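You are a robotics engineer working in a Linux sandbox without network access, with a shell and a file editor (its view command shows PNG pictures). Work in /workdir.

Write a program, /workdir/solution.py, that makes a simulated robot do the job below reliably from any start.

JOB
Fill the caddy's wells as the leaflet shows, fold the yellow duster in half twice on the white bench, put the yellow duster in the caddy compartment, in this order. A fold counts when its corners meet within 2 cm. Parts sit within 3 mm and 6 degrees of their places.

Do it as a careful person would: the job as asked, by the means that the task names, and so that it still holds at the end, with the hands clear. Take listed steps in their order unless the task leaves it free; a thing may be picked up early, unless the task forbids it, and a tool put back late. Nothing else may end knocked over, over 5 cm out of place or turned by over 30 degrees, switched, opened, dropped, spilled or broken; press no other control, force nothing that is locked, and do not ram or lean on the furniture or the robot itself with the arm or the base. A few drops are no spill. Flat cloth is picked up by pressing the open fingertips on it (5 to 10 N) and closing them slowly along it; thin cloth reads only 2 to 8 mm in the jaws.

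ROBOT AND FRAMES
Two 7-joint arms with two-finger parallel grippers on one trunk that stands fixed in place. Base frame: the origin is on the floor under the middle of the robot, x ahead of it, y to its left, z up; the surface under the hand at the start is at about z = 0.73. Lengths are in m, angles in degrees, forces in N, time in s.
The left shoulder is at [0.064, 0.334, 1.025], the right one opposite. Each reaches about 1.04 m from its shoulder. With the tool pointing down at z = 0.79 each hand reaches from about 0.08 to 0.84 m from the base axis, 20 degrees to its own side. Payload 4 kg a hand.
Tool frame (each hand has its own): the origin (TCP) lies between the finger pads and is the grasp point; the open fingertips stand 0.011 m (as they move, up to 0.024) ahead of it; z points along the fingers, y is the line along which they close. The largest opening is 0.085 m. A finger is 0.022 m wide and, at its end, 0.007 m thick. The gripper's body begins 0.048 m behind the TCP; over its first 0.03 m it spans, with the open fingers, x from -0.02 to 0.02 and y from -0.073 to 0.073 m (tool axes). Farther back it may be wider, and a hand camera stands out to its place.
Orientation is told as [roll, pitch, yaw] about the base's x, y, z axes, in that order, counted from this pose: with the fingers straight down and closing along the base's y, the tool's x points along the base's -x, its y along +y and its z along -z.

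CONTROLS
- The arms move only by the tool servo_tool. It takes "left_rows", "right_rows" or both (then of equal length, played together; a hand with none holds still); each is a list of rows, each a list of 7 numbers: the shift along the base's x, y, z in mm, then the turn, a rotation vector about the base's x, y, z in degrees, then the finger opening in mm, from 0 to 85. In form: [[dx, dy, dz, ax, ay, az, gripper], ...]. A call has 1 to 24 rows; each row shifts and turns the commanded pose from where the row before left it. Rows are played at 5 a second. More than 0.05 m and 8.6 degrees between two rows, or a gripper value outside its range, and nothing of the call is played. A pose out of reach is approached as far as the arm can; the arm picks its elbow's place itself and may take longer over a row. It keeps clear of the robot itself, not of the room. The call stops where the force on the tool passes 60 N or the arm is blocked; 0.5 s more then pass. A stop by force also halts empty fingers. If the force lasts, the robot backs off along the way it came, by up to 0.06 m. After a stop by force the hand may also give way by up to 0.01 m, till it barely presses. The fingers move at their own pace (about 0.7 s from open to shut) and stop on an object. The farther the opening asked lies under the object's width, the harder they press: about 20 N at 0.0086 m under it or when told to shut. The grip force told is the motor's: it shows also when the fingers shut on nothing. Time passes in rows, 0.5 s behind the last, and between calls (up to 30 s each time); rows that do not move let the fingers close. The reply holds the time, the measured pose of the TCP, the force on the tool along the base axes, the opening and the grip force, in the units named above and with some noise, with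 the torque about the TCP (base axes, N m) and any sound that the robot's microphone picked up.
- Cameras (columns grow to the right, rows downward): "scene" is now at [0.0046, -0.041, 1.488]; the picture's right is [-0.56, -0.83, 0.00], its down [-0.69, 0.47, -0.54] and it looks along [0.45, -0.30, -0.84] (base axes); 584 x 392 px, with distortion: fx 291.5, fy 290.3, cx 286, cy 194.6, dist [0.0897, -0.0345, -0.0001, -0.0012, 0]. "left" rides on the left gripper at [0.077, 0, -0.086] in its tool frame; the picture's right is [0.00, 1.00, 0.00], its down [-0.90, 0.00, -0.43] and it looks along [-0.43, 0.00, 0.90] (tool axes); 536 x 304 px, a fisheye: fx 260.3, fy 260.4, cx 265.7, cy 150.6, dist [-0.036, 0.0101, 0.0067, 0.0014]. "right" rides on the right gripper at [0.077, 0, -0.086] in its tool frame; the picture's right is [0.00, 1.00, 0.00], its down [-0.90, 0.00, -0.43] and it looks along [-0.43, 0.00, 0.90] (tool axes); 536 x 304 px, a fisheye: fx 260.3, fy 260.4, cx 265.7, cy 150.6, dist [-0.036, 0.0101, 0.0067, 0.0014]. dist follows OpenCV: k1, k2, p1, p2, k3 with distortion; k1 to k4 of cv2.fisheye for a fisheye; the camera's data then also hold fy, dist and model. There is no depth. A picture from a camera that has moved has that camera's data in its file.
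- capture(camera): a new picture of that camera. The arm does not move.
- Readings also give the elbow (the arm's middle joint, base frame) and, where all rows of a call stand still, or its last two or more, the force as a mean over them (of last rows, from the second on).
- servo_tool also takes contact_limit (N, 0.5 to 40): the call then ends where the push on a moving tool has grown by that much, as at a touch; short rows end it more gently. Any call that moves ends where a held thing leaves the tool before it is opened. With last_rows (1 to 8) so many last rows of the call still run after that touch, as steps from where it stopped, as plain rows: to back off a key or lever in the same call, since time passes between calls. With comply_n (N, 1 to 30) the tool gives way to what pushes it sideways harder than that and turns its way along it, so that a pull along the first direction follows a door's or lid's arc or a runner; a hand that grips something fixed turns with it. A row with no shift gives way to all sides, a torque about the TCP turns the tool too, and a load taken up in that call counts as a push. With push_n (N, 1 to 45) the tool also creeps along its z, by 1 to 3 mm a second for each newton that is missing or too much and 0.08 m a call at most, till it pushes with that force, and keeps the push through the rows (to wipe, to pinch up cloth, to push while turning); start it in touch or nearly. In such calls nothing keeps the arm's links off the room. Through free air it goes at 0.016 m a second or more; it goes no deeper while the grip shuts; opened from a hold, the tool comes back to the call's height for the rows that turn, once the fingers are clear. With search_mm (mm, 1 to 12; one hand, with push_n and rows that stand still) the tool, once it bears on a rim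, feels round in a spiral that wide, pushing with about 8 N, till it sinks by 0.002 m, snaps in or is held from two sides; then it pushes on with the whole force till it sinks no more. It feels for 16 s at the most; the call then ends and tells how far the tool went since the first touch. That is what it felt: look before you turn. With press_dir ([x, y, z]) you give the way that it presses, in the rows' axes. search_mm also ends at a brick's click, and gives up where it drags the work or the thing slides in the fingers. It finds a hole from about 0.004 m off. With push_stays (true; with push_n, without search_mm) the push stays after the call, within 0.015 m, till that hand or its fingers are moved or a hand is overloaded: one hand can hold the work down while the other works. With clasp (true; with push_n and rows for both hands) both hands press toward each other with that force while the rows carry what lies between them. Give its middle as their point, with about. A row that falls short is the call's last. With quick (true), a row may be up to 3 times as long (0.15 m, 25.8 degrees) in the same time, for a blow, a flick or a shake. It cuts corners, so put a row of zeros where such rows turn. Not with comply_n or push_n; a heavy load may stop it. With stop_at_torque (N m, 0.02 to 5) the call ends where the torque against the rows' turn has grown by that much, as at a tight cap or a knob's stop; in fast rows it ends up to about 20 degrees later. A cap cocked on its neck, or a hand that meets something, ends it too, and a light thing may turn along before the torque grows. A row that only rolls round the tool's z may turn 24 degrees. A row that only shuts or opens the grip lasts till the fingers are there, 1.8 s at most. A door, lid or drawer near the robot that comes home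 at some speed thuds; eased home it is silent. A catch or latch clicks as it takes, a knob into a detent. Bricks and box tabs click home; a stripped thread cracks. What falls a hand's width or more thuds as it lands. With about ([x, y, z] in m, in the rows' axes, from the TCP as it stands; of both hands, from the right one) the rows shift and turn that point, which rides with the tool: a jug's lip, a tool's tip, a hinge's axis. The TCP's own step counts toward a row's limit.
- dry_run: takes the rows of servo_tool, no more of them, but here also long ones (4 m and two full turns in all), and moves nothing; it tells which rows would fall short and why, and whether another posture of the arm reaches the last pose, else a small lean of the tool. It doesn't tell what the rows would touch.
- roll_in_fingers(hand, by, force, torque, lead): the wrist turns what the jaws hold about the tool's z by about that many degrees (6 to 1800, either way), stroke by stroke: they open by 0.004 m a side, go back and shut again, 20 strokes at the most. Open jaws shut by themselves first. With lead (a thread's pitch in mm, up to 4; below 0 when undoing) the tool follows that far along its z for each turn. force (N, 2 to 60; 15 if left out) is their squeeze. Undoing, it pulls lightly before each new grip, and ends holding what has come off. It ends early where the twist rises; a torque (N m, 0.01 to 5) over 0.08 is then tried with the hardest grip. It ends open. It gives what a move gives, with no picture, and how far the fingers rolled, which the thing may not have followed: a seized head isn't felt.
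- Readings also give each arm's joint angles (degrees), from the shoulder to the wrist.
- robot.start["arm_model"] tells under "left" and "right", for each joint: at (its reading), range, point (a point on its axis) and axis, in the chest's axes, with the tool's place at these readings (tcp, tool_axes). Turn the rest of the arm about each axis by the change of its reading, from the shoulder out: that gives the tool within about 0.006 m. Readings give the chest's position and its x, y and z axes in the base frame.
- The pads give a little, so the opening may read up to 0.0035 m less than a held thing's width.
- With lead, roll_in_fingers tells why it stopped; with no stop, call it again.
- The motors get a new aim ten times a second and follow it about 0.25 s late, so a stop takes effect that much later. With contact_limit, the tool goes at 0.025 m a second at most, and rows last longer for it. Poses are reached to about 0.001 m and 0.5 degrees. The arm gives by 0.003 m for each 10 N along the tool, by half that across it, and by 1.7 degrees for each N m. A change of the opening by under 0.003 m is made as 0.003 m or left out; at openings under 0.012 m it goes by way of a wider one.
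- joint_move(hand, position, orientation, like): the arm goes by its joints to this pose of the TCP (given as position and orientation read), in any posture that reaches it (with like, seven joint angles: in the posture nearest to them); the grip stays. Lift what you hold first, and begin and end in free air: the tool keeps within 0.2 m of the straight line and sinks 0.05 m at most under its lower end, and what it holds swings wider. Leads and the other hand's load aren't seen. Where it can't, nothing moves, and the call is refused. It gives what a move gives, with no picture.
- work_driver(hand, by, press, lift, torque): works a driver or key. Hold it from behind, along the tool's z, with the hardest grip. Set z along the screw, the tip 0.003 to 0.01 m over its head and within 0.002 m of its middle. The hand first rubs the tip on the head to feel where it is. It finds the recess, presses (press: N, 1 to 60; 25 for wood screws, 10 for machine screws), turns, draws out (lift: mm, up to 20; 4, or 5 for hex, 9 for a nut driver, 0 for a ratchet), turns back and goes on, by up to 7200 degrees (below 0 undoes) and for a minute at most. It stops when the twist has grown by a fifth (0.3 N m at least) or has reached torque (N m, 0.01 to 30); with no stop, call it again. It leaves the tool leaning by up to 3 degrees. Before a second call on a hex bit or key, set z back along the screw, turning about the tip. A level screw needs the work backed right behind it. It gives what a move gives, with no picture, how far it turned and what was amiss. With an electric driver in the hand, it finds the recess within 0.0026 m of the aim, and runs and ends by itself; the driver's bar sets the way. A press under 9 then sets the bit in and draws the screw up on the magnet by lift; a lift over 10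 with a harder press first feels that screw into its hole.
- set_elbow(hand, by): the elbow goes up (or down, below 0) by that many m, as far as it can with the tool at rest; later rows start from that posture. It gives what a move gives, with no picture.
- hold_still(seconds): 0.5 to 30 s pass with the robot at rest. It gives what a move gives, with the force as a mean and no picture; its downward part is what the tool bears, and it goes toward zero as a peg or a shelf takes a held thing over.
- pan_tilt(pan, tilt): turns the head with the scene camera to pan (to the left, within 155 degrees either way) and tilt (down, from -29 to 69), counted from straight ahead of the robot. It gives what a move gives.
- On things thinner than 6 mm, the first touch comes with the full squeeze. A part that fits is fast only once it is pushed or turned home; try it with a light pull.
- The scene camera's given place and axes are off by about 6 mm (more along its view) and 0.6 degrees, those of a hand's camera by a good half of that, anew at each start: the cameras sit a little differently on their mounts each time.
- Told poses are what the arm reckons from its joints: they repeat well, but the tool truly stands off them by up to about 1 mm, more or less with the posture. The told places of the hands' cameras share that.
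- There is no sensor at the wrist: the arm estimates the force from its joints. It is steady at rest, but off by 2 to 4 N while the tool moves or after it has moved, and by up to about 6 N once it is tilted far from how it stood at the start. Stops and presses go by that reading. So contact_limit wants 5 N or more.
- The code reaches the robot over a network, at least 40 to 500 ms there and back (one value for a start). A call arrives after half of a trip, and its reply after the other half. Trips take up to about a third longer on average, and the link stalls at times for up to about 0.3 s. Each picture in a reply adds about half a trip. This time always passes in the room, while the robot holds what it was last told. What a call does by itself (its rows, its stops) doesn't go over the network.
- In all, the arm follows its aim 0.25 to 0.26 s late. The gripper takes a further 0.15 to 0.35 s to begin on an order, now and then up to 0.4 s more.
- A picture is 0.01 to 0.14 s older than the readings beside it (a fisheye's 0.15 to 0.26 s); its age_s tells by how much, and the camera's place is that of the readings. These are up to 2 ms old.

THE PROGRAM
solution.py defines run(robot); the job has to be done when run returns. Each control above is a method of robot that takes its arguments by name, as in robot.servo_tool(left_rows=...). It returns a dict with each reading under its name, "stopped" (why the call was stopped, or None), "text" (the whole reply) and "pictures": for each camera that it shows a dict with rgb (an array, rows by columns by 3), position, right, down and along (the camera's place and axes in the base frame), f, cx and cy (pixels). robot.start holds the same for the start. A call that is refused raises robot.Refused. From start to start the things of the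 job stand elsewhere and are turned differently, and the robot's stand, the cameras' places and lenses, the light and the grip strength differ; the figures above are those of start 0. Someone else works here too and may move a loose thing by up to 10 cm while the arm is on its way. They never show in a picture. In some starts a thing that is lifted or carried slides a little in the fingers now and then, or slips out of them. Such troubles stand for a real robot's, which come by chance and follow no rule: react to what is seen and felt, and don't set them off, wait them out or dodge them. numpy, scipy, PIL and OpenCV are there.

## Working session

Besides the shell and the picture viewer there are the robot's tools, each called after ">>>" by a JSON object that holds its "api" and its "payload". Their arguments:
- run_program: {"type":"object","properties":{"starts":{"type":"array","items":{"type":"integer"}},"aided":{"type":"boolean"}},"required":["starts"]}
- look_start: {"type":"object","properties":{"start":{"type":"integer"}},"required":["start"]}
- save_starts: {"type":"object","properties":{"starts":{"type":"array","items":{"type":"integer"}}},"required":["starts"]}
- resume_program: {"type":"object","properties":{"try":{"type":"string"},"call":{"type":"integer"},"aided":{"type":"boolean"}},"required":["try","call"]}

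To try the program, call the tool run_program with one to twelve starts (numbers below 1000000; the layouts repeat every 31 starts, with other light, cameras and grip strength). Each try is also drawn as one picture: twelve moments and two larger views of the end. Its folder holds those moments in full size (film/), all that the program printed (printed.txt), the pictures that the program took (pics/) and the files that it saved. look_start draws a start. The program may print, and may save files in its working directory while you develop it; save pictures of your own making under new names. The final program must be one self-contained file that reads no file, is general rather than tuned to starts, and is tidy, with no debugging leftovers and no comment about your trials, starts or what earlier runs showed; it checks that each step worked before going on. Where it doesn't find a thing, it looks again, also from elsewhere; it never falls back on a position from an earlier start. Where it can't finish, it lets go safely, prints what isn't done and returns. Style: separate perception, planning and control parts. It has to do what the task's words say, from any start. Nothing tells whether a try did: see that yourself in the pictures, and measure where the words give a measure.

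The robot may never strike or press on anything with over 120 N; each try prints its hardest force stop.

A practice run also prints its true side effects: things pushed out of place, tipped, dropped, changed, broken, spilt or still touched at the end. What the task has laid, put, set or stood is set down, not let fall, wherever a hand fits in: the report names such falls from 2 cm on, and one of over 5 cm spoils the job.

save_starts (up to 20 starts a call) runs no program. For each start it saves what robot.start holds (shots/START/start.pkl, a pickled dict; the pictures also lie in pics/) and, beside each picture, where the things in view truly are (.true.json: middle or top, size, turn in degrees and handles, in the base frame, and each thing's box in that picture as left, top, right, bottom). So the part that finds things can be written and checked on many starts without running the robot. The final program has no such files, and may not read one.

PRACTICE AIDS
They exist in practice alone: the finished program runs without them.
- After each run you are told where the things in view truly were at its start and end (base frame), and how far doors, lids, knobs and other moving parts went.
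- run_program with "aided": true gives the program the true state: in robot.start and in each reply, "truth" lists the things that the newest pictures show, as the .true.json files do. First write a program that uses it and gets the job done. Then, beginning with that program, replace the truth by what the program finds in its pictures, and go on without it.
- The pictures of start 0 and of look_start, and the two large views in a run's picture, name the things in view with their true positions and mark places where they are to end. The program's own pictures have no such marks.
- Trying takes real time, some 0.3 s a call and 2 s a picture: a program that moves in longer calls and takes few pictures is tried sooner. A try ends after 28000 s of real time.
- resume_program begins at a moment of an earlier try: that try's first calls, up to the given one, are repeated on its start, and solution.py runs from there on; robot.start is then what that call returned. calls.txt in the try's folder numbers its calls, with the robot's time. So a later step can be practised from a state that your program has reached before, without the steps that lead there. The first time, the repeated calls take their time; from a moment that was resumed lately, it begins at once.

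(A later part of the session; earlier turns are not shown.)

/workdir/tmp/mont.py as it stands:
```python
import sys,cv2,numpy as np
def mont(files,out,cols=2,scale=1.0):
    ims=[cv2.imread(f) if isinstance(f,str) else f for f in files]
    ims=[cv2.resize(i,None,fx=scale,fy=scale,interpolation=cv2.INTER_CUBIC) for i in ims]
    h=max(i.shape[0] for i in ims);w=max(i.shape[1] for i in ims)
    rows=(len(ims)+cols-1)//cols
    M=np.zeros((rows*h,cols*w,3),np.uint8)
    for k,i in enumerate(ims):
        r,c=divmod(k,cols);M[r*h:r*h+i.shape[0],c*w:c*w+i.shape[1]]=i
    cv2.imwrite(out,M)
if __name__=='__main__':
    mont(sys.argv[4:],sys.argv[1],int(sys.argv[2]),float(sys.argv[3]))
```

>>> {"api": "run_program", "payload": {"starts": [0,9,12], "aided": true}}

```text
start 0: the program ran to its end; ended at 32 s after 25 calls; force stops 0; side effects: none; picture: runs/005_start0/film.png
truly, at the start (base frame, m): wooden caddy middle [0.359, -0.197, 0.752], turned -90.0 degrees; green wax pot middle [0.449, -0.031, 0.752], turned -7.0 degrees; orange polish bottle middle [0.666, -0.066, 0.768], turned 56.0 degrees; blue polish bottle middle [0.438, -0.352, 0.768], turned -85.0 degrees; white swab tube middle [0.556, -0.043, 0.764], turned -9.0 degrees; red buffing brush middle [0.605, -0.049, 0.766], turned -137.0 degrees; yellow duster middle [0.426, -0.558, 0.73], its own corners [[0.309, -0.417, 0.731], [0.285, -0.665, 0.731], [0.535, -0.692, 0.731], [0.559, -0.444, 0.731]], 100% lying open; white bench top [0.497, -0.377, 0.73], turned -90.0 degrees; caddy compartment top [0.333, -0.197, 0.745], turned -90.0 degrees; polishing project board middle [0.402, -0.197, 0.734], turned -90.0 degrees; polishing kit leaflet middle [0.686, -0.347, 0.863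], turned -90.0 degrees; primer can middle [0.717, -0.677, 0.809], turned -105.0 degrees
truly, at the end (base frame, m): wooden caddy middle [0.359, -0.197, 0.752], turned -90.0 degrees; green wax pot middle [0.449, -0.031, 0.752], turned -7.0 degrees; orange polish bottle middle [0.666, -0.066, 0.768], turned 56.0 degrees; blue polish bottle middle [0.438, -0.352, 0.768], turned -85.0 degrees; white swab tube middle [0.556, -0.043, 0.764], turned -9.0 degrees; red buffing brush middle [0.605, -0.049, 0.766], turned -137.0 degrees; yellow duster middle [0.374, -0.551, 0.735], its own corners [[0.345, -0.416, 0.731], [0.314, -0.659, 0.731], [0.412, -0.609, 0.742], [0.409, -0.518, 0.745]], 42% lying open; white bench top [0.497, -0.377, 0.73], turned -90.0 degrees; caddy compartment top [0.333, -0.197, 0.745], turned -90.0 degrees; primer can middle [0.717, -0.677, 0.809], turned -105.0 degrees; polishing kit leaflet middle [0.686, -0.347, 0.863], turned -90.0 degrees; polishing project board middle [0.402, -0.197, 0.734], turned -90.0 degrees; silicone tub middle [0.697, -0.857, 0.78], turned -76.0 degrees
/workdir/runs/005_start0
0.376 (90, 30, 0.012)
 right t 8.6 p [ 0.4745 -0.5653  0.9497] ori [0.3, 0.1, 83.7] w 0.0851 gf 0.0 f [0.3 0.9 1.5] q [-2.0, 32.0, 43.9, 89.5, -23.1, 68.2, -46.0]
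above right t 11.5 p [ 0.5246 -0.566   0.7646] ori [0.0, -0.3, 83.8] w 0.0303 gf 0.1 f [ 0.2 -0.3  1.8] q [-6.8, 51.6, 34.9, 91.3, -36.7, 49.2, -40.0]
above ([[0.309, -0.417, 0.731], [0.285, -0.665, 0.731], [0.535, -0.692, 0.731], [0.559, -0.444, 0.731]], 0.731, 1.0)
stopped stopped in row 1 (right hand): the force on the tool changed by as much as was asked; the commanded pose now lies on the row's line, as far along as the tool got
touch right t 13.0 p [ 0.5242 -0.5658  0.7549] ori [-0.2, -0.3, 83.8] w 0.0303 gf 0.1 f [ 0.1 -0.2  2.6] q [-7.2, 52.4, 34.2, 91.7, -37.4, 47.8, -39.4]
pressed right t 14.2 p [ 0.5245 -0.5658  0.7547] ori [-0.3, -0.3, 83.7] w 0.0303 gf 0.6 f [-1.4  0.4  7.7] q [-7.2, 52.4, 34.1, 91.7, -37.5, 47.7, -39.4]
closed right t 17.2 p [ 0.5249 -0.5667  0.7553] ori [-0.5, -0.3, 84.0] w 0.0019 gf 17.1 f [-0.8  0.1  7.9] q [-7.5, 52.2, 33.9, 91.8, -37.5, 47.4, -38.9]
closed ([[0.334, -0.413, 0.731], [0.3, -0.66, 0.731], [0.551, -0.685, 0.731], [0.572, -0.48, 0.731]], 0.751, 0.94)
lifted right t 18.7 p [ 0.5234 -0.5658  0.7824] ori [-0.3, -0.3, 84.0] w 0.0019 gf 16.5 f [ 1.5 -0.1  0.4] q [-6.5, 49.6, 35.4, 91.4, -35.5, 50.5, -40.4]
lifted ([[0.337, -0.413, 0.731], [0.304, -0.661, 0.731], [0.554, -0.679, 0.731], [0.577, -0.484, 0.731]], 0.771, 0.93)
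 ([[0.337, -0.413, 0.731], [0.304, -0.661, 0.731], [0.554, -0.679, 0.731], [0.577, -0.484, 0.731]], 0.771, 0.93)
top ([[0.336, -0.413, 0.731], [0.304, -0.661, 0.731], [0.446, -0.599, 0.731], [0.455, -0.54, 0.741]], 0.828, 0.52)
 ([[0.336, -0.413, 0.731], [0.304, -0.661, 0.731], [0.455, -0.591, 0.731], [0.455, -0.54, 0.74]], 0.828, 0.52)
down ([[0.335, -0.414, 0.731], [0.304, -0.659, 0.731], [0.402, -0.608, 0.748], [0.393, -0.509, 0.751]], 0.761, 0.4)
 ([[0.335, -0.414, 0.731], [0.304, -0.659, 0.731], [0.402, -0.608, 0.747], [0.393, -0.509, 0.751]], 0.761, 0.4)
done ([[0.345, -0.416, 0.731], [0.314, -0.659, 0.731], [0.412, -0.609, 0.742], [0.409, -0.518, 0.745]], 0.767, 0.42)
 ([[0.345, -0.416, 0.731], [0.314, -0.659, 0.731], [0.412, -0.609, 0.742], [0.409, -0.518, 0.745]], 0.767, 0.42)
done ([[0.345, -0.416, 0.731], [0.314, -0.659, 0.731], [0.412, -0.609, 0.742], [0.409, -0.518, 0.745]], 0.767, 0.42)

start 9: the program ran to its end; ended at 50 s after 25 calls; force stops 0; side effects: none; picture: runs/005_start9/film.png
truly, at the start (base frame, m): wooden caddy middle [0.359, -0.147, 0.752], turned -90.0 degrees; green wax pot middle [0.631, -0.03, 0.752], turned 121.0 degrees; orange polish bottle middle [0.544, -0.193, 0.777], turned -107.0 degrees; blue polish bottle middle [0.548, -0.304, 0.768], turned 176.0 degrees; white swab tube middle [0.49, -0.303, 0.764], turned 134.0 degrees; red buffing brush middle [0.547, 0.034, 0.766], turned 18.0 degrees; yellow duster middle [0.434, -0.493, 0.73], its own corners [[0.301, -0.368, 0.731], [0.306, -0.617, 0.731], [0.558, -0.614, 0.731], [0.553, -0.365, 0.731]], 100% lying open; white bench top [0.497, -0.327, 0.73], turned -90.0 degrees; caddy compartment top [0.333, -0.147, 0.745], turned -90.0 degrees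; primer can middle [0.717, -0.627, 0.809], turned -105.0 degrees; polishing project board middle [0.402, -0.147, 0.734], turned -90.0 degrees; polishing kit leaflet middle [0.686, -0.297, 0.863], turned -90.0 degrees; silicone tub middle [0.697, -0.807, 0.78], turned -76.0 degrees
truly, at the end (base frame, m): wooden caddy middle [0.359, -0.147, 0.752], turned -90.0 degrees; green wax pot middle [0.631, -0.03, 0.752], turned 121.0 degrees; orange polish bottle middle [0.544, -0.193, 0.777], turned -107.0 degrees; blue polish bottle middle [0.548, -0.304, 0.768], turned 176.0 degrees; white swab tube middle [0.49, -0.303, 0.764], turned 134.0 degrees; red buffing brush middle [0.547, 0.034, 0.766], turned 18.0 degrees; yellow duster middle [0.343, -0.499, 0.734], its own corners [[0.294, -0.376, 0.731], [0.321, -0.624, 0.731], [0.377, -0.578, 0.737], [0.382, -0.453, 0.744]], 41% lying open; white bench top [0.497, -0.327, 0.73], turned -90.0 degrees; caddy compartment top [0.333, -0.147, 0.745], turned -90.0 degrees; polishing kit leaflet middle [0.686, -0.297, 0.863], turned -90.0 degrees; primer can middle [0.717, -0.627, 0.809], turned -105.0 degrees; polishing project board middle [0.402, -0.147, 0.734], turned -90.0 degrees; silicone tub middle [0.697, -0.807, 0.78], turned -76.0 degrees
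/workdir/runs/005_start9
0.454 (180, 40, 0.012)
 right t 11.8 p [ 0.4936 -0.4895  0.9503] ori [0.1, -0.3, -179.6] w 0.0851 gf 0.0 f [-2.6 -0.3  0.2] q [-20.8, 25.9, -0.9, 91.3, 0.6, 63.1, 20.2]
above right t 14.8 p [ 0.5437 -0.4898  0.7635] ori [0.0, 0.1, -179.2] w 0.04 gf 0.0 f [-2.   0.8  2.6] q [-18.7, 46.7, -0.4, 93.2, 0.5, 39.9, 18.9]
above ([[0.301, -0.368, 0.731], [0.306, -0.617, 0.731], [0.558, -0.614, 0.731], [0.553, -0.365, 0.731]], 0.731, 1.0)
stopped stopped in row 1 (right hand): the force on the tool changed by as much as was asked; the commanded pose now lies on the row's line, as far along as the tool got
touch right t 16.5 p [ 0.5438 -0.4898  0.754 ] ori [0.0, 0.2, -179.1] w 0.04 gf 0.2 f [-3.   0.5  0.6] q [-18.7, 47.7, -0.4, 93.4, 0.5, 38.7, 18.9]
pressed right t 17.8 p [ 0.5439 -0.4899  0.7538] ori [0.1, 0.4, -179.1] w 0.04 gf 0.7 f [-3.8  0.2  6.5] q [-18.8, 47.7, -0.5, 93.6, 0.4, 38.4, 19.0]
closed right t 32.7 p [ 0.5453 -0.4899  0.7555] ori [-0.1, 0.8, -178.9] w 0.002 gf 43.0 f [-4.4  1.3  7.4] q [-19.1, 47.4, -0.8, 93.7, 0.4, 38.2, 19.3]
closed ([[0.312, -0.367, 0.731], [0.318, -0.617, 0.731], [0.57, -0.594, 0.731], [0.564, -0.384, 0.731]], 0.746, 0.96)
lifted right t 34.4 p [ 0.5434 -0.4894  0.7816] ori [-0.1, 0.6, -179.0] w 0.002 gf 42.7 f [-3.8  0.9 -0.4] q [-19.1, 44.6, -0.8, 93.3, 0.4, 41.6, 19.3]
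lifted ([[0.314, -0.367, 0.731], [0.322, -0.617, 0.731], [0.572, -0.586, 0.731], [0.565, -0.388, 0.731]], 0.772, 0.94)
 ([[0.314, -0.367, 0.731], [0.322, -0.617, 0.731], [0.572, -0.587, 0.731], [0.565, -0.388, 0.731]], 0.772, 0.94)
top ([[0.313, -0.367, 0.731], [0.322, -0.617, 0.731], [0.462, -0.514, 0.731], [0.466, -0.475, 0.731]], 0.838, 0.56)
 ([[0.313, -0.367, 0.731], [0.322, -0.617, 0.731], [0.462, -0.514, 0.731], [0.466, -0.475, 0.731]], 0.838, 0.56)
down ([[0.294, -0.376, 0.731], [0.321, -0.621, 0.731], [0.391, -0.541, 0.743], [0.383, -0.468, 0.748]], 0.756, 0.39)
 ([[0.294, -0.376, 0.731], [0.321, -0.621, 0.731], [0.391, -0.541, 0.743], [0.383, -0.468, 0.748]], 0.756, 0.39)
done ([[0.294, -0.376, 0.731], [0.321, -0.624, 0.731], [0.377, -0.578, 0.737], [0.382, -0.453, 0.744]], 0.761, 0.41)
 ([[0.294, -0.376, 0.731], [0.321, -0.624, 0.731], [0.377, -0.578, 0.737], [0.382, -0.453, 0.744]], 0.761, 0.41)
done ([[0.294, -0.376, 0.731], [0.321, -0.624, 0.731], [0.377, -0.578, 0.737], [0.382, -0.453, 0.744]], 0.761, 0.41)

start 12: the program ran to its end; ended at 38 s after 25 calls; force stops 0; side effects: none; picture: runs/005_start12/film.png
truly, at the start (base frame, m): wooden caddy middle [0.361, -0.156, 0.752], turned -86.0 degrees; green wax pot middle [0.54, -0.376, 0.752], turned 121.0 degrees; orange polish bottle middle [0.397, -0.323, 0.777], turned -166.0 degrees; blue polish bottle middle [0.558, -0.096, 0.777], turned -123.0 degrees; white swab tube middle [0.526, -0.252, 0.773], turned -177.0 degrees; red buffing brush middle [0.695, -0.056, 0.766], turned -179.0 degrees; yellow duster middle [0.418, -0.571, 0.73], its own corners [[0.281, -0.45, 0.731], [0.294, -0.699, 0.731], [0.546, -0.688, 0.731], [0.533, -0.44, 0.731]], 100% lying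 open; white bench top [0.497, -0.377, 0.73], turned -90.0 degrees; caddy compartment top [0.335, -0.158, 0.745], turned -86.0 degrees; polishing project board middle [0.402, -0.197, 0.734], turned -90.0 degrees; polishing kit leaflet middle [0.686, -0.347, 0.863], turned -90.0 degrees; door lever middle [0.822, 0.162, 1.021], turned to -0.0 degrees (shut 0.0, open 40.0)
truly, at the end (base frame, m): wooden caddy middle [0.361, -0.156, 0.752], turned -86.0 degrees; green wax pot middle [0.54, -0.376, 0.752], turned 121.0 degrees; orange polish bottle middle [0.397, -0.323, 0.777], turned -166.0 degrees; blue polish bottle middle [0.558, -0.096, 0.777], turned -123.0 degrees; white swab tube middle [0.526, -0.252, 0.773], turned -177.0 degrees; red buffing brush middle [0.695, -0.056, 0.766], turned -179.0 degrees; yellow duster middle [0.366, -0.574, 0.734], its own corners [[0.304, -0.45, 0.731], [0.315, -0.695, 0.731], [0.411, -0.64, 0.745], [0.406, -0.527, 0.743]], 42% lying open; white bench top [0.497, -0.377, 0.73], turned -90.0 degrees; caddy compartment top [0.335, -0.158, 0.745], turned -86.0 degrees; primer can middle [0.717, -0.677, 0.809], turned -105.0 degrees; polishing kit leaflet middle [0.686, -0.347, 0.863], turned -90.0 degrees; polishing project board middle [0.402, -0.197, 0.734], turned -90.0 degrees; silicone tub middle [0.697, -0.857, 0.78], turned -76.0 degrees
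truly, parts that move: door lever turns from 0 (shut) to 40 (open) degrees: -0 at the start, -0 to -0 on the way, -0 at the end
/workdir/runs/005_start12
0.537 (90, 50, 0.012)
 right t 9.5 p [ 0.457  -0.5656  0.9499] ori [0.0, -0.2, 92.4] w 0.0851 gf 0.1 f [-0.3  0.7  0.2] q [-5.0, 28.9, 39.5, 92.7, -19.9, 65.7, -38.3]
above right t 11.9 p [ 0.5067 -0.5654  0.7622] ori [0.2, 0.4, 92.4] w 0.0504 gf 0.2 f [-0.7 -0.2  0.7] q [-9.6, 49.2, 29.7, 95.0, -31.8, 44.4, -33.7]
above ([[0.281, -0.45, 0.731], [0.294, -0.699, 0.731], [0.546, -0.688, 0.731], [0.533, -0.44, 0.731]], 0.731, 1.0)
stopped stopped in row 1 (right hand): the force on the tool changed by as much as was asked; the commanded pose now lies on the row's line, as far along as the tool got
touch right t 13.5 p [ 0.5065 -0.5657  0.7521] ori [0.0, 0.4, 92.4] w 0.0504 gf 0.1 f [0.1 0.8 1.4] q [-10.0, 50.1, 29.0, 95.3, -32.4, 43.1, -33.1]
pressed right t 14.7 p [ 0.5063 -0.5657  0.7519] ori [-0.1, 0.4, 92.4] w 0.0504 gf 0.8 f [-0.6  0.7  7.3] q [-10.1, 50.0, 28.9, 95.5, -32.5, 42.8, -33.0]
closed right t 22.5 p [ 0.5084 -0.5655  0.7553] ori [-0.4, 0.2, 92.4] w 0.0073 gf 4.8 f [0.4 0.8 7.1] q [-10.3, 49.7, 28.8, 95.2, -32.5, 43.3, -33.0]
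closed ([[0.303, -0.45, 0.731], [0.314, -0.695, 0.731], [0.563, -0.675, 0.731], [0.552, -0.454, 0.731]], 0.747, 0.93)
lifted right t 24.2 p [ 0.5065 -0.5642  0.7806] ori [0.2, 0.3, 92.4] w 0.0021 gf 33.1 f [-0.4  0.5 -1.3] q [-9.0, 47.3, 30.6, 94.6, -30.4, 46.6, -34.7]
lifted ([[0.3, -0.448, 0.731], [0.313, -0.698, 0.731], [0.561, -0.666, 0.731], [0.551, -0.46, 0.731]], 0.769, 0.93)
 ([[0.3, -0.448, 0.731], [0.313, -0.698, 0.731], [0.561, -0.666, 0.731], [0.551, -0.461, 0.731]], 0.769, 0.93)
top ([[0.3, -0.448, 0.731], [0.314, -0.698, 0.731], [0.458, -0.604, 0.731], [0.462, -0.534, 0.731]], 0.818, 0.6)
 ([[0.3, -0.448, 0.731], [0.314, -0.698, 0.731], [0.457, -0.604, 0.731], [0.462, -0.534, 0.731]], 0.818, 0.6)
down ([[0.3, -0.449, 0.731], [0.314, -0.696, 0.731], [0.408, -0.635, 0.746], [0.402, -0.527, 0.744]], 0.755, 0.42)
 ([[0.3, -0.449, 0.731], [0.314, -0.696, 0.731], [0.408, -0.635, 0.746], [0.402, -0.527, 0.744]], 0.755, 0.42)
done ([[0.304, -0.45, 0.731], [0.315, -0.695, 0.731], [0.411, -0.64, 0.745], [0.406, -0.527, 0.743]], 0.756, 0.42)
 ([[0.304, -0.45, 0.731], [0.315, -0.695, 0.731], [0.411, -0.64, 0.745], [0.406, -0.527, 0.743]], 0.756, 0.42)
done ([[0.304, -0.45, 0.731], [0.315, -0.695, 0.731], [0.411, -0.64, 0.745], [0.406, -0.527, 0.743]], 0.756, 0.42)
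```

```bash
cd /workdir; python3 tmp/mont.py tmp/a.png 3 1 $(ls runs/005_start0/pics/*_right.png | tail -6) $(ls runs/005_start9/pics/*_right.png | tail -6)
```

```text
(no output)
```

View /workdir/tmp/a.png

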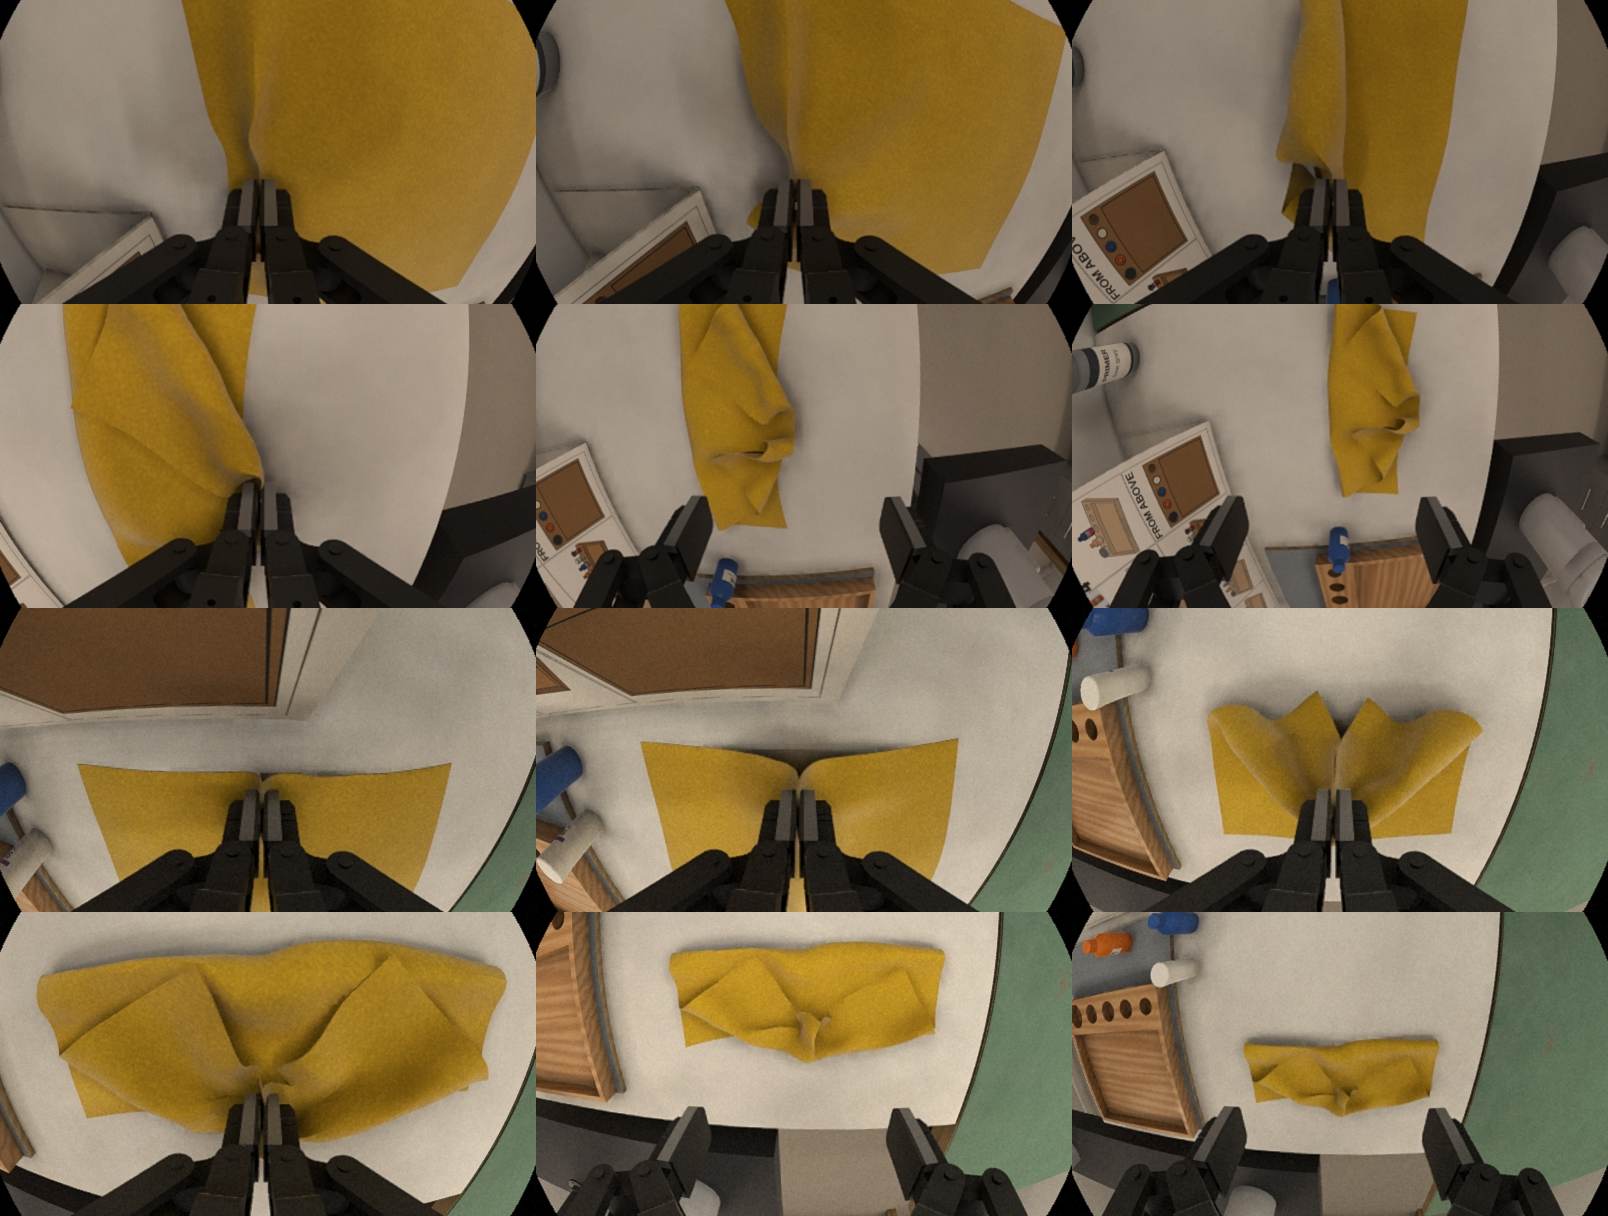

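```bash
cd /workdir; cat > exp/b2.py <<'E'
import os, time, numpy as np, cv2, pickle
from scipy.spatial.transform import Rotation as Rot
R0=np.diag([-1.,1.,-1.]); Z=np.array([0,0,1.])
START=int(os.getcwd().split('start')[-1].split('_')[0])
LOG=open('log.txt','w')
def log(*a):
    with np.printoptions(precision=3,suppress=True,linewidth=200): print(*a,file=LOG,flush=True)
def rot(rpy): return Rot.from_euler('xyz',rpy,degrees=True).as_matrix()@R0
def rv(v): return Rot.from_rotvec(v).as_matrix()
def unit(v): v=np.array(v,float); return v/np.linalg.norm(v)
def wrap(a): return (a+np.pi)%(2*np.pi)-np.pi
def frame(cam,tilt=0):
    """cam: horizontal direction of the camera side; tilt>0 leans the wrist away from the camera side"""
    x=unit([cam[0],cam[1],0]); z=-Z; y=np.cross(z,x); t=np.radians(tilt)
    return np.column_stack([x*np.cos(t)-z*np.sin(t),y,z*np.cos(t)+x*np.sin(t)])
def split(R):
    ax=np.cross(-Z,R[:,2]); n=np.linalg.norm(ax); v=ax/n*np.arctan2(n,-R[2,2]) if n>1e-9 else ax
    x=rv(-v)@R[:,0]; return v,np.arctan2(x[1],x[0])
def join(v,psi): return rv(v)@frame([np.cos(psi),np.sin(psi)])
SH={'left':np.array([0.06,0.33,1.025]),'right':np.array([0.06,-0.33,1.025])}
def azim(n,p,R): w=p-0.31*R[:,2]-SH[n]; return np.arctan2(w[1],w[0])
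def reach(n,p,R): return np.linalg.norm(p-0.31*R[:,2]-SH[n])
def tip(w): return 0.011+np.sqrt(0.0575**2-(0.037-(0.0854-w)/2)**2)-0.044
def truth(o): return {t['name']:t for t in o.get('truth',[])}
class Two:
    def __init__(s,robot):
        s.r=robot; s.p={};s.R={};s.cp={};s.cR={};s.g={}; s.upd(robot.start); s.sync()
        for n in SH:
            w=s.o[n+'_gripper_width']; s.g[n]=0 if w<0.012 else min(85,w*1000)
    def upd(s,o):
        s.o=o
        for n in SH: s.p[n]=np.array(o[n+'_position']); s.R[n]=rot(o[n+'_orientation'])
    def sync(s,ns=SH):
        for n in ns: s.cp[n]=s.p[n].copy(); s.cR[n]=s.R[n].copy()
    def say(s,t,ns=SH):
        for n in ns: log(t,n,'t',s.o['time'],'p',s.p[n],'err',(s.p[n]-s.cp[n])*1000,'w',s.o[n+'_gripper_width'],'gf',s.o[n+'_gripper_force'],'f',s.o[n+'_ft_force'],'q',np.round(s.o[n+'_joint angles']).astype(int))
    def send(s,rows,**kw):
        k=len(next(iter(rows.values())))
        for i in range(0,k,24):
            o=s.r.servo_tool(**{n+'_rows':[[float(x) for x in r] for r in R[i:i+24]] for n,R in rows.items()},**kw); s.upd(o)
            if o['stopped'] or 'push_n' in kw: s.sync(rows)
            if o['stopped']: log('stopped',o['stopped'][:150]); break
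            ex=[l for l in o['text'].split('\n') if not l.startswith(('left','right','time','chest','head','stops'))]
            if ex: log('  text',ex)
        return o
    def path(s,poses,**kw):
        rows={}
        for n,P in poses.items():
            p,R=s.cp[n],s.cR[n]; rows[n]=[]
            for q,Q in P:
                rows[n].append([*((q-p)*1000),*Rot.from_matrix(Q@R.T).as_rotvec(degrees=True),s.g[n]]); p,R=q,Q
            s.cp[n],s.cR[n]=p,R
        return s.send(rows,**kw)
    def go(s,goals,step=0.04,g=None,**kw):
        D={};k=1
        for n,(q,Q) in goals.items():
            if g is not None: s.g[n]=g
            p,R=s.cp[n],s.cR[n]; q=np.array(q,float); Q=R if Q is None else Q
            v0,a0=split(R); v1,a1=split(Q)
            t0=wrap(a0-azim(n,p,R)); q7=np.radians(s.o[n+'_joint angles'][6])*(-1 if n=='left' else 1)
            t0=q7+wrap(t0-q7); t1=wrap(a1-azim(n,q,Q))
            da=t1-t0+wrap(azim(n,q,Q)-azim(n,p,R))
            if np.abs(R-Q).max()<0.3 and abs(da)>3: da=wrap(da)
            D[n]=(p,q,v0,v1,a0,da)
            k=max(k,int(np.ceil(max(np.linalg.norm(q-p)/step,np.degrees(np.hypot(np.linalg.norm(v1-v0),da))/7.5))))
        return s.path({n:[(p+(q-p)*t,join(v0+(v1-v0)*t,a0+da*t)) for t in np.arange(1,k+1)/k] for n,(p,q,v0,v1,a0,da) in D.items()},**kw)
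    def by(s,d,ns=SH,**kw): return s.go({n:(s.cp[n]+d,None) for n in ns},**kw)
    def grip(s,g,k=1,ns=SH,**kw):
        rows={n:[[0,0,0,0,0,0,x] for x in np.linspace(s.g[n],g,k+1)[1:]] for n in ns}
        for n in ns: s.g[n]=g
        return s.send(rows,**kw)
    def cloth(s,tag='',cam='scene'):
        o=s.r.capture(camera=cam); d=truth(o).get('yellow duster')
        if not d: log(tag,'not seen'); return
        c=np.array(d['own_corners']); D=np.linalg.norm(c[:,None]-c[None],axis=2)*1000
        log(tag,c.tolist(),d['top_z'],d['lies_open'],'d01 d23 d03 d12 d02 d13',np.round([D[0,1],D[2,3],D[0,3],D[1,2],D[0,2],D[1,3]])); return c
    def pinch(s,pts,Rs,w,force=7,k=5):
        goal={}
        for n in pts:
            R=Rs[n]; low=np.array([0.011*np.sign(-R[2,0]) if abs(R[2,0])>0.03 else 0,0,tip(w/1000)])
            goal[n]=np.array([pts[n][0],pts[n][1],0.731])-R@low
        s.go({n:(goal[n]+Z*0.07,Rs[n]) for n in pts},g=w)
        s.go({n:(goal[n]+Z*0.006,Rs[n]) for n in pts},step=0.025); s.say('over',pts)
        for n in pts:
            s.by(-Z*0.012,[n],contact_limit=5,step=0.004)
            s.grip(w,3,[n],push_n=force,press_dir=[0,0,-1]); s.say('pressed',[n])
            s.grip(0,k,[n],push_n=force,press_dir=[0,0,-1]); s.say('closed',[n])
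            s.grip(0,2,[n])
            s.by(Z*0.004,[n])
    def hang(s,height,head,end,turn,run,drop=0.0,name=''):
        """lift, carry, and lay down along head; end: xy of the middle between the hands at the end"""
        p0={n:s.cp[n].copy() for n in SH}; R0_={n:s.cR[n].copy() for n in SH}; m=(p0['left']+p0['right'])/2
        def at(xy,z,a): 
            T=rv(Z*a); return {n:(np.array([xy[0],xy[1],m[2]+z])+T@(p0[n]-m),T@R0_[n]) for n in SH}
        def play(L):
            s.path({n:[l[n] for l in L] for n in SH})
        play([at(m,height*t,0) for t in np.linspace(0,1,12)[1:]]); s.say('up'); s.cloth(name+'up'); s.r.capture(camera='right')
        a=np.array(end)-np.array(head)*run
        k=int(max(np.linalg.norm(a[:2]-m[:2])/0.015,abs(np.degrees(turn))/5,1))+1
        play([at(m[:2]+(a[:2]-m[:2])*t,height,turn*t) for t in np.linspace(0,1,k+1)[1:]]); s.say('carried');s.cloth(name+'carried')
        play([at(a+np.array(head)*run*t,height+(drop-height)*t,turn) for t in np.linspace(0,1,17)[1:]]); s.say('down');s.cloth(name+'down'); s.r.capture(camera='right')
E
cat > exp/e3.py <<'E'
def run(robot):
    T=Two(robot); tr=truth(robot.start); b=tr['white bench']; a=np.radians(b['yaw']+90)
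    fw=np.array([np.cos(a),np.sin(a),0]); lf=np.cross(Z,fw); B=lambda x,y:np.array(b['top'])+fw*x+lf*y
    c=np.array(tr['yellow duster']['own_corners'])
    w={8:30,39:20,70:24}.get(START,24); ins=0.012
    pl,pr=(c[0]+c[3])/2,(c[1]+c[2])/2; e=unit(pr-pl)
    Rs={'left':frame(e,15),'right':frame(e,10)}
    pts={'left':pl+e*ins,'right':pr-e*ins}
    T.go({n:(np.r_[pts[n][:2],0.93],Rs[n]) for n in SH}); T.say('pre')
    T.pinch(pts,Rs,w); T.cloth('pinched'); robot.capture(camera='left')
    turn=wrap(np.arctan2(-fw[1],-fw[0])-np.arctan2(e[1],e[0]))
    T.hang(0.135,lf,B(-0.14,-0.02),turn,0.15,0.003)
    T.grip(w+10,3); T.by(Z*0.1,step=0.02); c=T.cloth('fold1'); robot.capture(camera='right'); robot.capture(camera='left')
E
cat exp/b2.py exp/e3.py > solution.py
```

```text
(no output)
```

>>> {"api": "run_program", "payload": {"starts": [8,39], "aided": true}}

```text
start 8: the program ran to its end; ended at 55 s after 29 calls; force stops 0; side effects: none; picture: runs/006_start8/film.png
truly, at the start (base frame, m): wooden caddy middle [0.442, 0.046, 0.752], turned -43.0 degrees; green wax pot middle [0.493, 0.245, 0.761], turned 19.0 degrees; orange polish bottle middle [0.665, 0.098, 0.777], turned -71.0 degrees; blue polish bottle middle [0.572, 0.162, 0.777], turned 158.0 degrees; white swab tube middle [0.482, 0.335, 0.764], turned 97.0 degrees; red buffing brush middle [0.431, 0.304, 0.766], turned -33.0 degrees; yellow duster middle [0.684, -0.133, 0.73], its own corners [[0.501, -0.131, 0.731], [0.674, -0.31, 0.731], [0.857, -0.137, 0.731], [0.684, 0.041, 0.731]], 100% lying open; white bench top [0.653, 0.049, 0.73], turned -45.0 degrees; caddy compartment top [0.424, 0.027, 0.745], turned -43.0 degrees; polishing project board middle [0.471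, 0.077, 0.734], turned -43.0 degrees; polishing kit leaflet middle [0.766, 0.204, 0.863], turned -45.0 degrees
truly, at the end (base frame, m): wooden caddy middle [0.433, 0.049, 0.752], turned -39.0 degrees; green wax pot middle [0.492, 0.246, 0.761], turned 20.0 degrees; orange polish bottle middle [0.664, 0.1, 0.777], turned -71.0 degrees; blue polish bottle middle [0.571, 0.164, 0.777], turned 158.0 degrees; white swab tube middle [0.482, 0.335, 0.764], turned 97.0 degrees; red buffing brush middle [0.431, 0.304, 0.766], turned -33.0 degrees; yellow duster middle [0.606, -0.058, 0.736], its own corners [[0.696, 0.04, 0.731], [0.593, -0.188, 0.731], [0.656, -0.183, 0.731], [0.695, 0.024, 0.731]], 50% lying open; white bench top [0.653, 0.049, 0.73], turned -45.0 degrees; caddy compartment top [0.417, 0.029, 0.745], turned -39.0 degrees; polishing project board middle [0.47, 0.078, 0.734], turned -43.0 degrees; polishing kit leaflet middle [0.766, 0.204, 0.863], turned -45.0 degrees; primer can middle [1.021, -0.007, 0.809], turned -60.0 degrees

start 39: the program ran to its end; ended at 48 s after 29 calls; force stops 0; side effects: none; picture: runs/006_start39/film.png
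truly, at the start (base frame, m): wooden caddy middle [0.442, 0.046, 0.752], turned -43.0 degrees; green wax pot middle [0.493, 0.245, 0.761], turned 19.0 degrees; orange polish bottle middle [0.665, 0.098, 0.777], turned -71.0 degrees; blue polish bottle middle [0.572, 0.162, 0.777], turned 158.0 degrees; white swab tube middle [0.482, 0.335, 0.764], turned 97.0 degrees; red buffing brush middle [0.431, 0.304, 0.766], turned -33.0 degrees; yellow duster middle [0.684, -0.133, 0.73], its own corners [[0.501, -0.131, 0.731], [0.674, -0.31, 0.731], [0.857, -0.137, 0.731], [0.684, 0.041, 0.731]], 100% lying open; white bench top [0.653, 0.049, 0.73], turned -45.0 degrees; caddy compartment top [0.424, 0.027, 0.745], turned -43.0 degrees; polishing kit leaflet middle [0.766, 0.204, 0.863], turned -45.0 degrees; polishing project board middle [0.471, 0.077, 0.734], turned -43.0 degrees; door lever middle [0.503, 0.66, 1.021], turned to -0.0 degrees (shut 0.0, open 40.0)
truly, at the end (base frame, m): wooden caddy middle [0.422, 0.053, 0.752], turned -37.0 degrees; green wax pot middle [0.492, 0.246, 0.761], turned 19.0 degrees; orange polish bottle middle [0.664, 0.099, 0.777], turned -71.0 degrees; blue polish bottle middle [0.571, 0.163, 0.777], turned 158.0 degrees; white swab tube middle [0.482, 0.335, 0.764], turned 97.0 degrees; red buffing brush middle [0.431, 0.304, 0.766], turned -33.0 degrees; yellow duster middle [0.685, -0.131, 0.73], its own corners [[0.504, -0.126, 0.731], [0.676, -0.305, 0.731], [0.858, -0.139, 0.731], [0.687, 0.042, 0.731]], 100% lying open; white bench top [0.653, 0.049, 0.73], turned -45.0 degrees; caddy compartment top [0.407, 0.032, 0.745], turned -37.0 degrees; polishing project board middle [0.47, 0.078, 0.734], turned -43.0 degrees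; polishing kit leaflet middle [0.766, 0.204, 0.863], turned -45.0 degrees; primer can middle [1.021, -0.007, 0.809], turned -60.0 degrees
truly, parts that move: door lever turns from 0 (shut) to 40 (open) degrees: -0 at the start, -0 to -0 on the way, -0 at the end
```

```bash
cd /workdir; cat runs/006_start8/log.txt; grep -E "press|closed|pinched" runs/006_start39/log.txt; python3 tmp/mont.py tmp/a.png 3 1 $(ls runs/006_start8/pics/*.png | tail -9)
```

```text
pre left t 7.4 p [ 0.599 -0.054  0.93 ] err [-1.851 -0.383 -0.1  ] w 0.0852 gf 0.1 f [1.1, 0.4, 0.6] q [ 22  45 -25  66  18  57   0]
pre right t 7.4 p [ 0.755 -0.215  0.929] err [-1.749 -0.017 -0.6  ] w 0.0852 gf 0.0 f [2.1, -0.1, 0.6] q [ 15  59  10  33  -1  83 -57]
over left t 10.4 p [ 0.602 -0.057  0.763] err [-1.669 -0.566  0.519] w 0.03 gf 0.1 f [1.5, -0.6, -0.6] q [ 24  58 -21  74  23  37  -4]
over right t 10.4 p [ 0.761 -0.22   0.762] err [-0.818 -0.499 -0.692] w 0.0296 gf 0.0 f [1.5, 1.4, -0.7] q [ 16  68  10  45  -1  63 -58]
stopped stopped in row 4 (left hand): the force on the tool changed by as much as was asked; the commanded pose now lies on the row's line, as far along as th
pressed left t 13.0 p [ 0.604 -0.058  0.757] err [0. 0. 0.] w 0.0304 gf 0.4 f [-0.3, 0.0, 6.9] q [ 24  58 -20  74  24  36  -4]
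closed left t 15.9 p [ 0.604 -0.059  0.758] err [0. 0. 0.] w 0.002 gf 26.0 f [-1.3, -1.9, 5.5] q [ 24  58 -20  74  23  36  -4]
stopped stopped in row 4 (right hand): the force on the tool changed by as much as was asked; the commanded pose now lies on the row's line, as far along as t
pressed right t 20.4 p [ 0.761 -0.22   0.756] err [0. 0. 0.] w 0.03 gf 1.1 f [-0.2, -0.6, 6.9] q [ 16  68  10  45  -1  62 -58]
closed right t 28.6 p [ 0.762 -0.22   0.757] err [0. 0. 0.] w 0.0016 gf 23.0 f [-1.0, -0.7, 7.9] q [ 16  68  10  45  -1  62 -58]
pinched [[0.507, -0.11, 0.731], [0.676, -0.294, 0.731], [0.837, -0.139, 0.731], [0.651, 0.025, 0.731]] 0.749 0.89 d01 d23 d03 d12 d02 d13 [250. 248. 197. 223. 331. 320.]
up left t 33.6 p [ 0.603 -0.057  0.893] err [-0.3  2.  -3.5] w 0.002 gf 25.6 f [1.9, -0.9, -0.2] q [ 22  48 -24  67  19  54   0]
up right t 33.6 p [ 0.76  -0.221  0.89 ] err [-1.9 -0.7 -5.4] w 0.0012 gf 22.3 f [2.4, 0.0, -1.8] q [ 15  60  10  36  -1  78 -56]
up [[0.572, -0.044, 0.764], [0.74, -0.215, 0.746], [0.761, -0.213, 0.763], [0.609, -0.053, 0.766]] 0.884 0.19 d01 d23 d03 d12 d02 d13 [240. 221.  38.  27. 254. 209.]
carried left t 37.2 p [ 0.696 -0.045  0.892] err [-57.163  44.356  -4.4  ] w 0.002 gf 25.9 f [-1.1, 0.6, 0.5] q [ 24  77 -37   2  22  98  74]
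carried right t 37.2 p [ 0.647 -0.269  0.889] err [ 51.936 -18.45   -6.3  ] w 0.0008 gf 21.2 f [0.5, 0.0, -0.9] q [  21   50   23   62   -9   74 -107]
carried [[0.69, -0.007, 0.766], [0.647, -0.251, 0.749], [0.645, -0.256, 0.754], [0.711, -0.049, 0.764]] 0.885 0.16 d01 d23 d03 d12 d02 d13 [248. 217.  47.   7. 253. 212.]
down left t 41.2 p [0.604 0.05  0.785] err [-42.997  33.09   20.3  ] w 0.002 gf 26.3 f [13.7, -13.2, 24.7] q [  1  59 -37  75  21  48  67]
down right t 41.2 p [ 0.541 -0.165  0.759] err [ 52.202 -19.816  -5.   ] w 0.0008 gf 21.3 f [3.5, 2.4, -1.1] q [  36   52   22   87  -12   50 -118]
down [[0.698, 0.036, 0.732], [0.59, -0.19, 0.731], [0.644, -0.193, 0.731], [0.696, 0.016, 0.731]] 0.778 0.46 d01 d23 d03 d12 d02 d13 [250. 215.  20.  54. 235. 232.]
fold1 [[0.696, 0.04, 0.731], [0.593, -0.188, 0.731], [0.656, -0.183, 0.731], [0.695, 0.024, 0.731]] 0.759 0.5 d01 d23 d03 d12 d02 d13 [250. 211.  16.  63. 227. 235.]
pressed left t 13.0 p [ 0.603 -0.058  0.757] err [0. 0. 0.] w 0.0195 gf 0.4 f [0.1, -0.2, 6.6] q [ 29  57 -10  74   9  35   6]
closed left t 23.3 p [ 0.604 -0.06   0.757] err [0. 0. 0.] w 0.0017 gf 0.6 f [-0.2, -1.4, 7.1] q [ 29  57 -10  74   9  35   6]
pressed right t 27.6 p [ 0.762 -0.221  0.756] err [0. 0. 0.] w 0.0201 gf 0.2 f [-1.6, -0.1, 6.1] q [ 13  68   1  44   9  62 -62]
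closed right t 32.0 p [ 0.763 -0.22   0.756] err [0. 0. 0.] w 0.0 gf 29.7 f [-0.1, 0.6, 7.4] q [ 13  68   1  44   9  62 -62]
pinched [[0.504, -0.125, 0.731], [0.678, -0.304, 0.731], [0.858, -0.139, 0.731], [0.687, 0.042, 0.731]] 0.736 1.0 d01 d23 d03 d12 d02 d13 [250. 249. 248. 244. 354. 346.]
```

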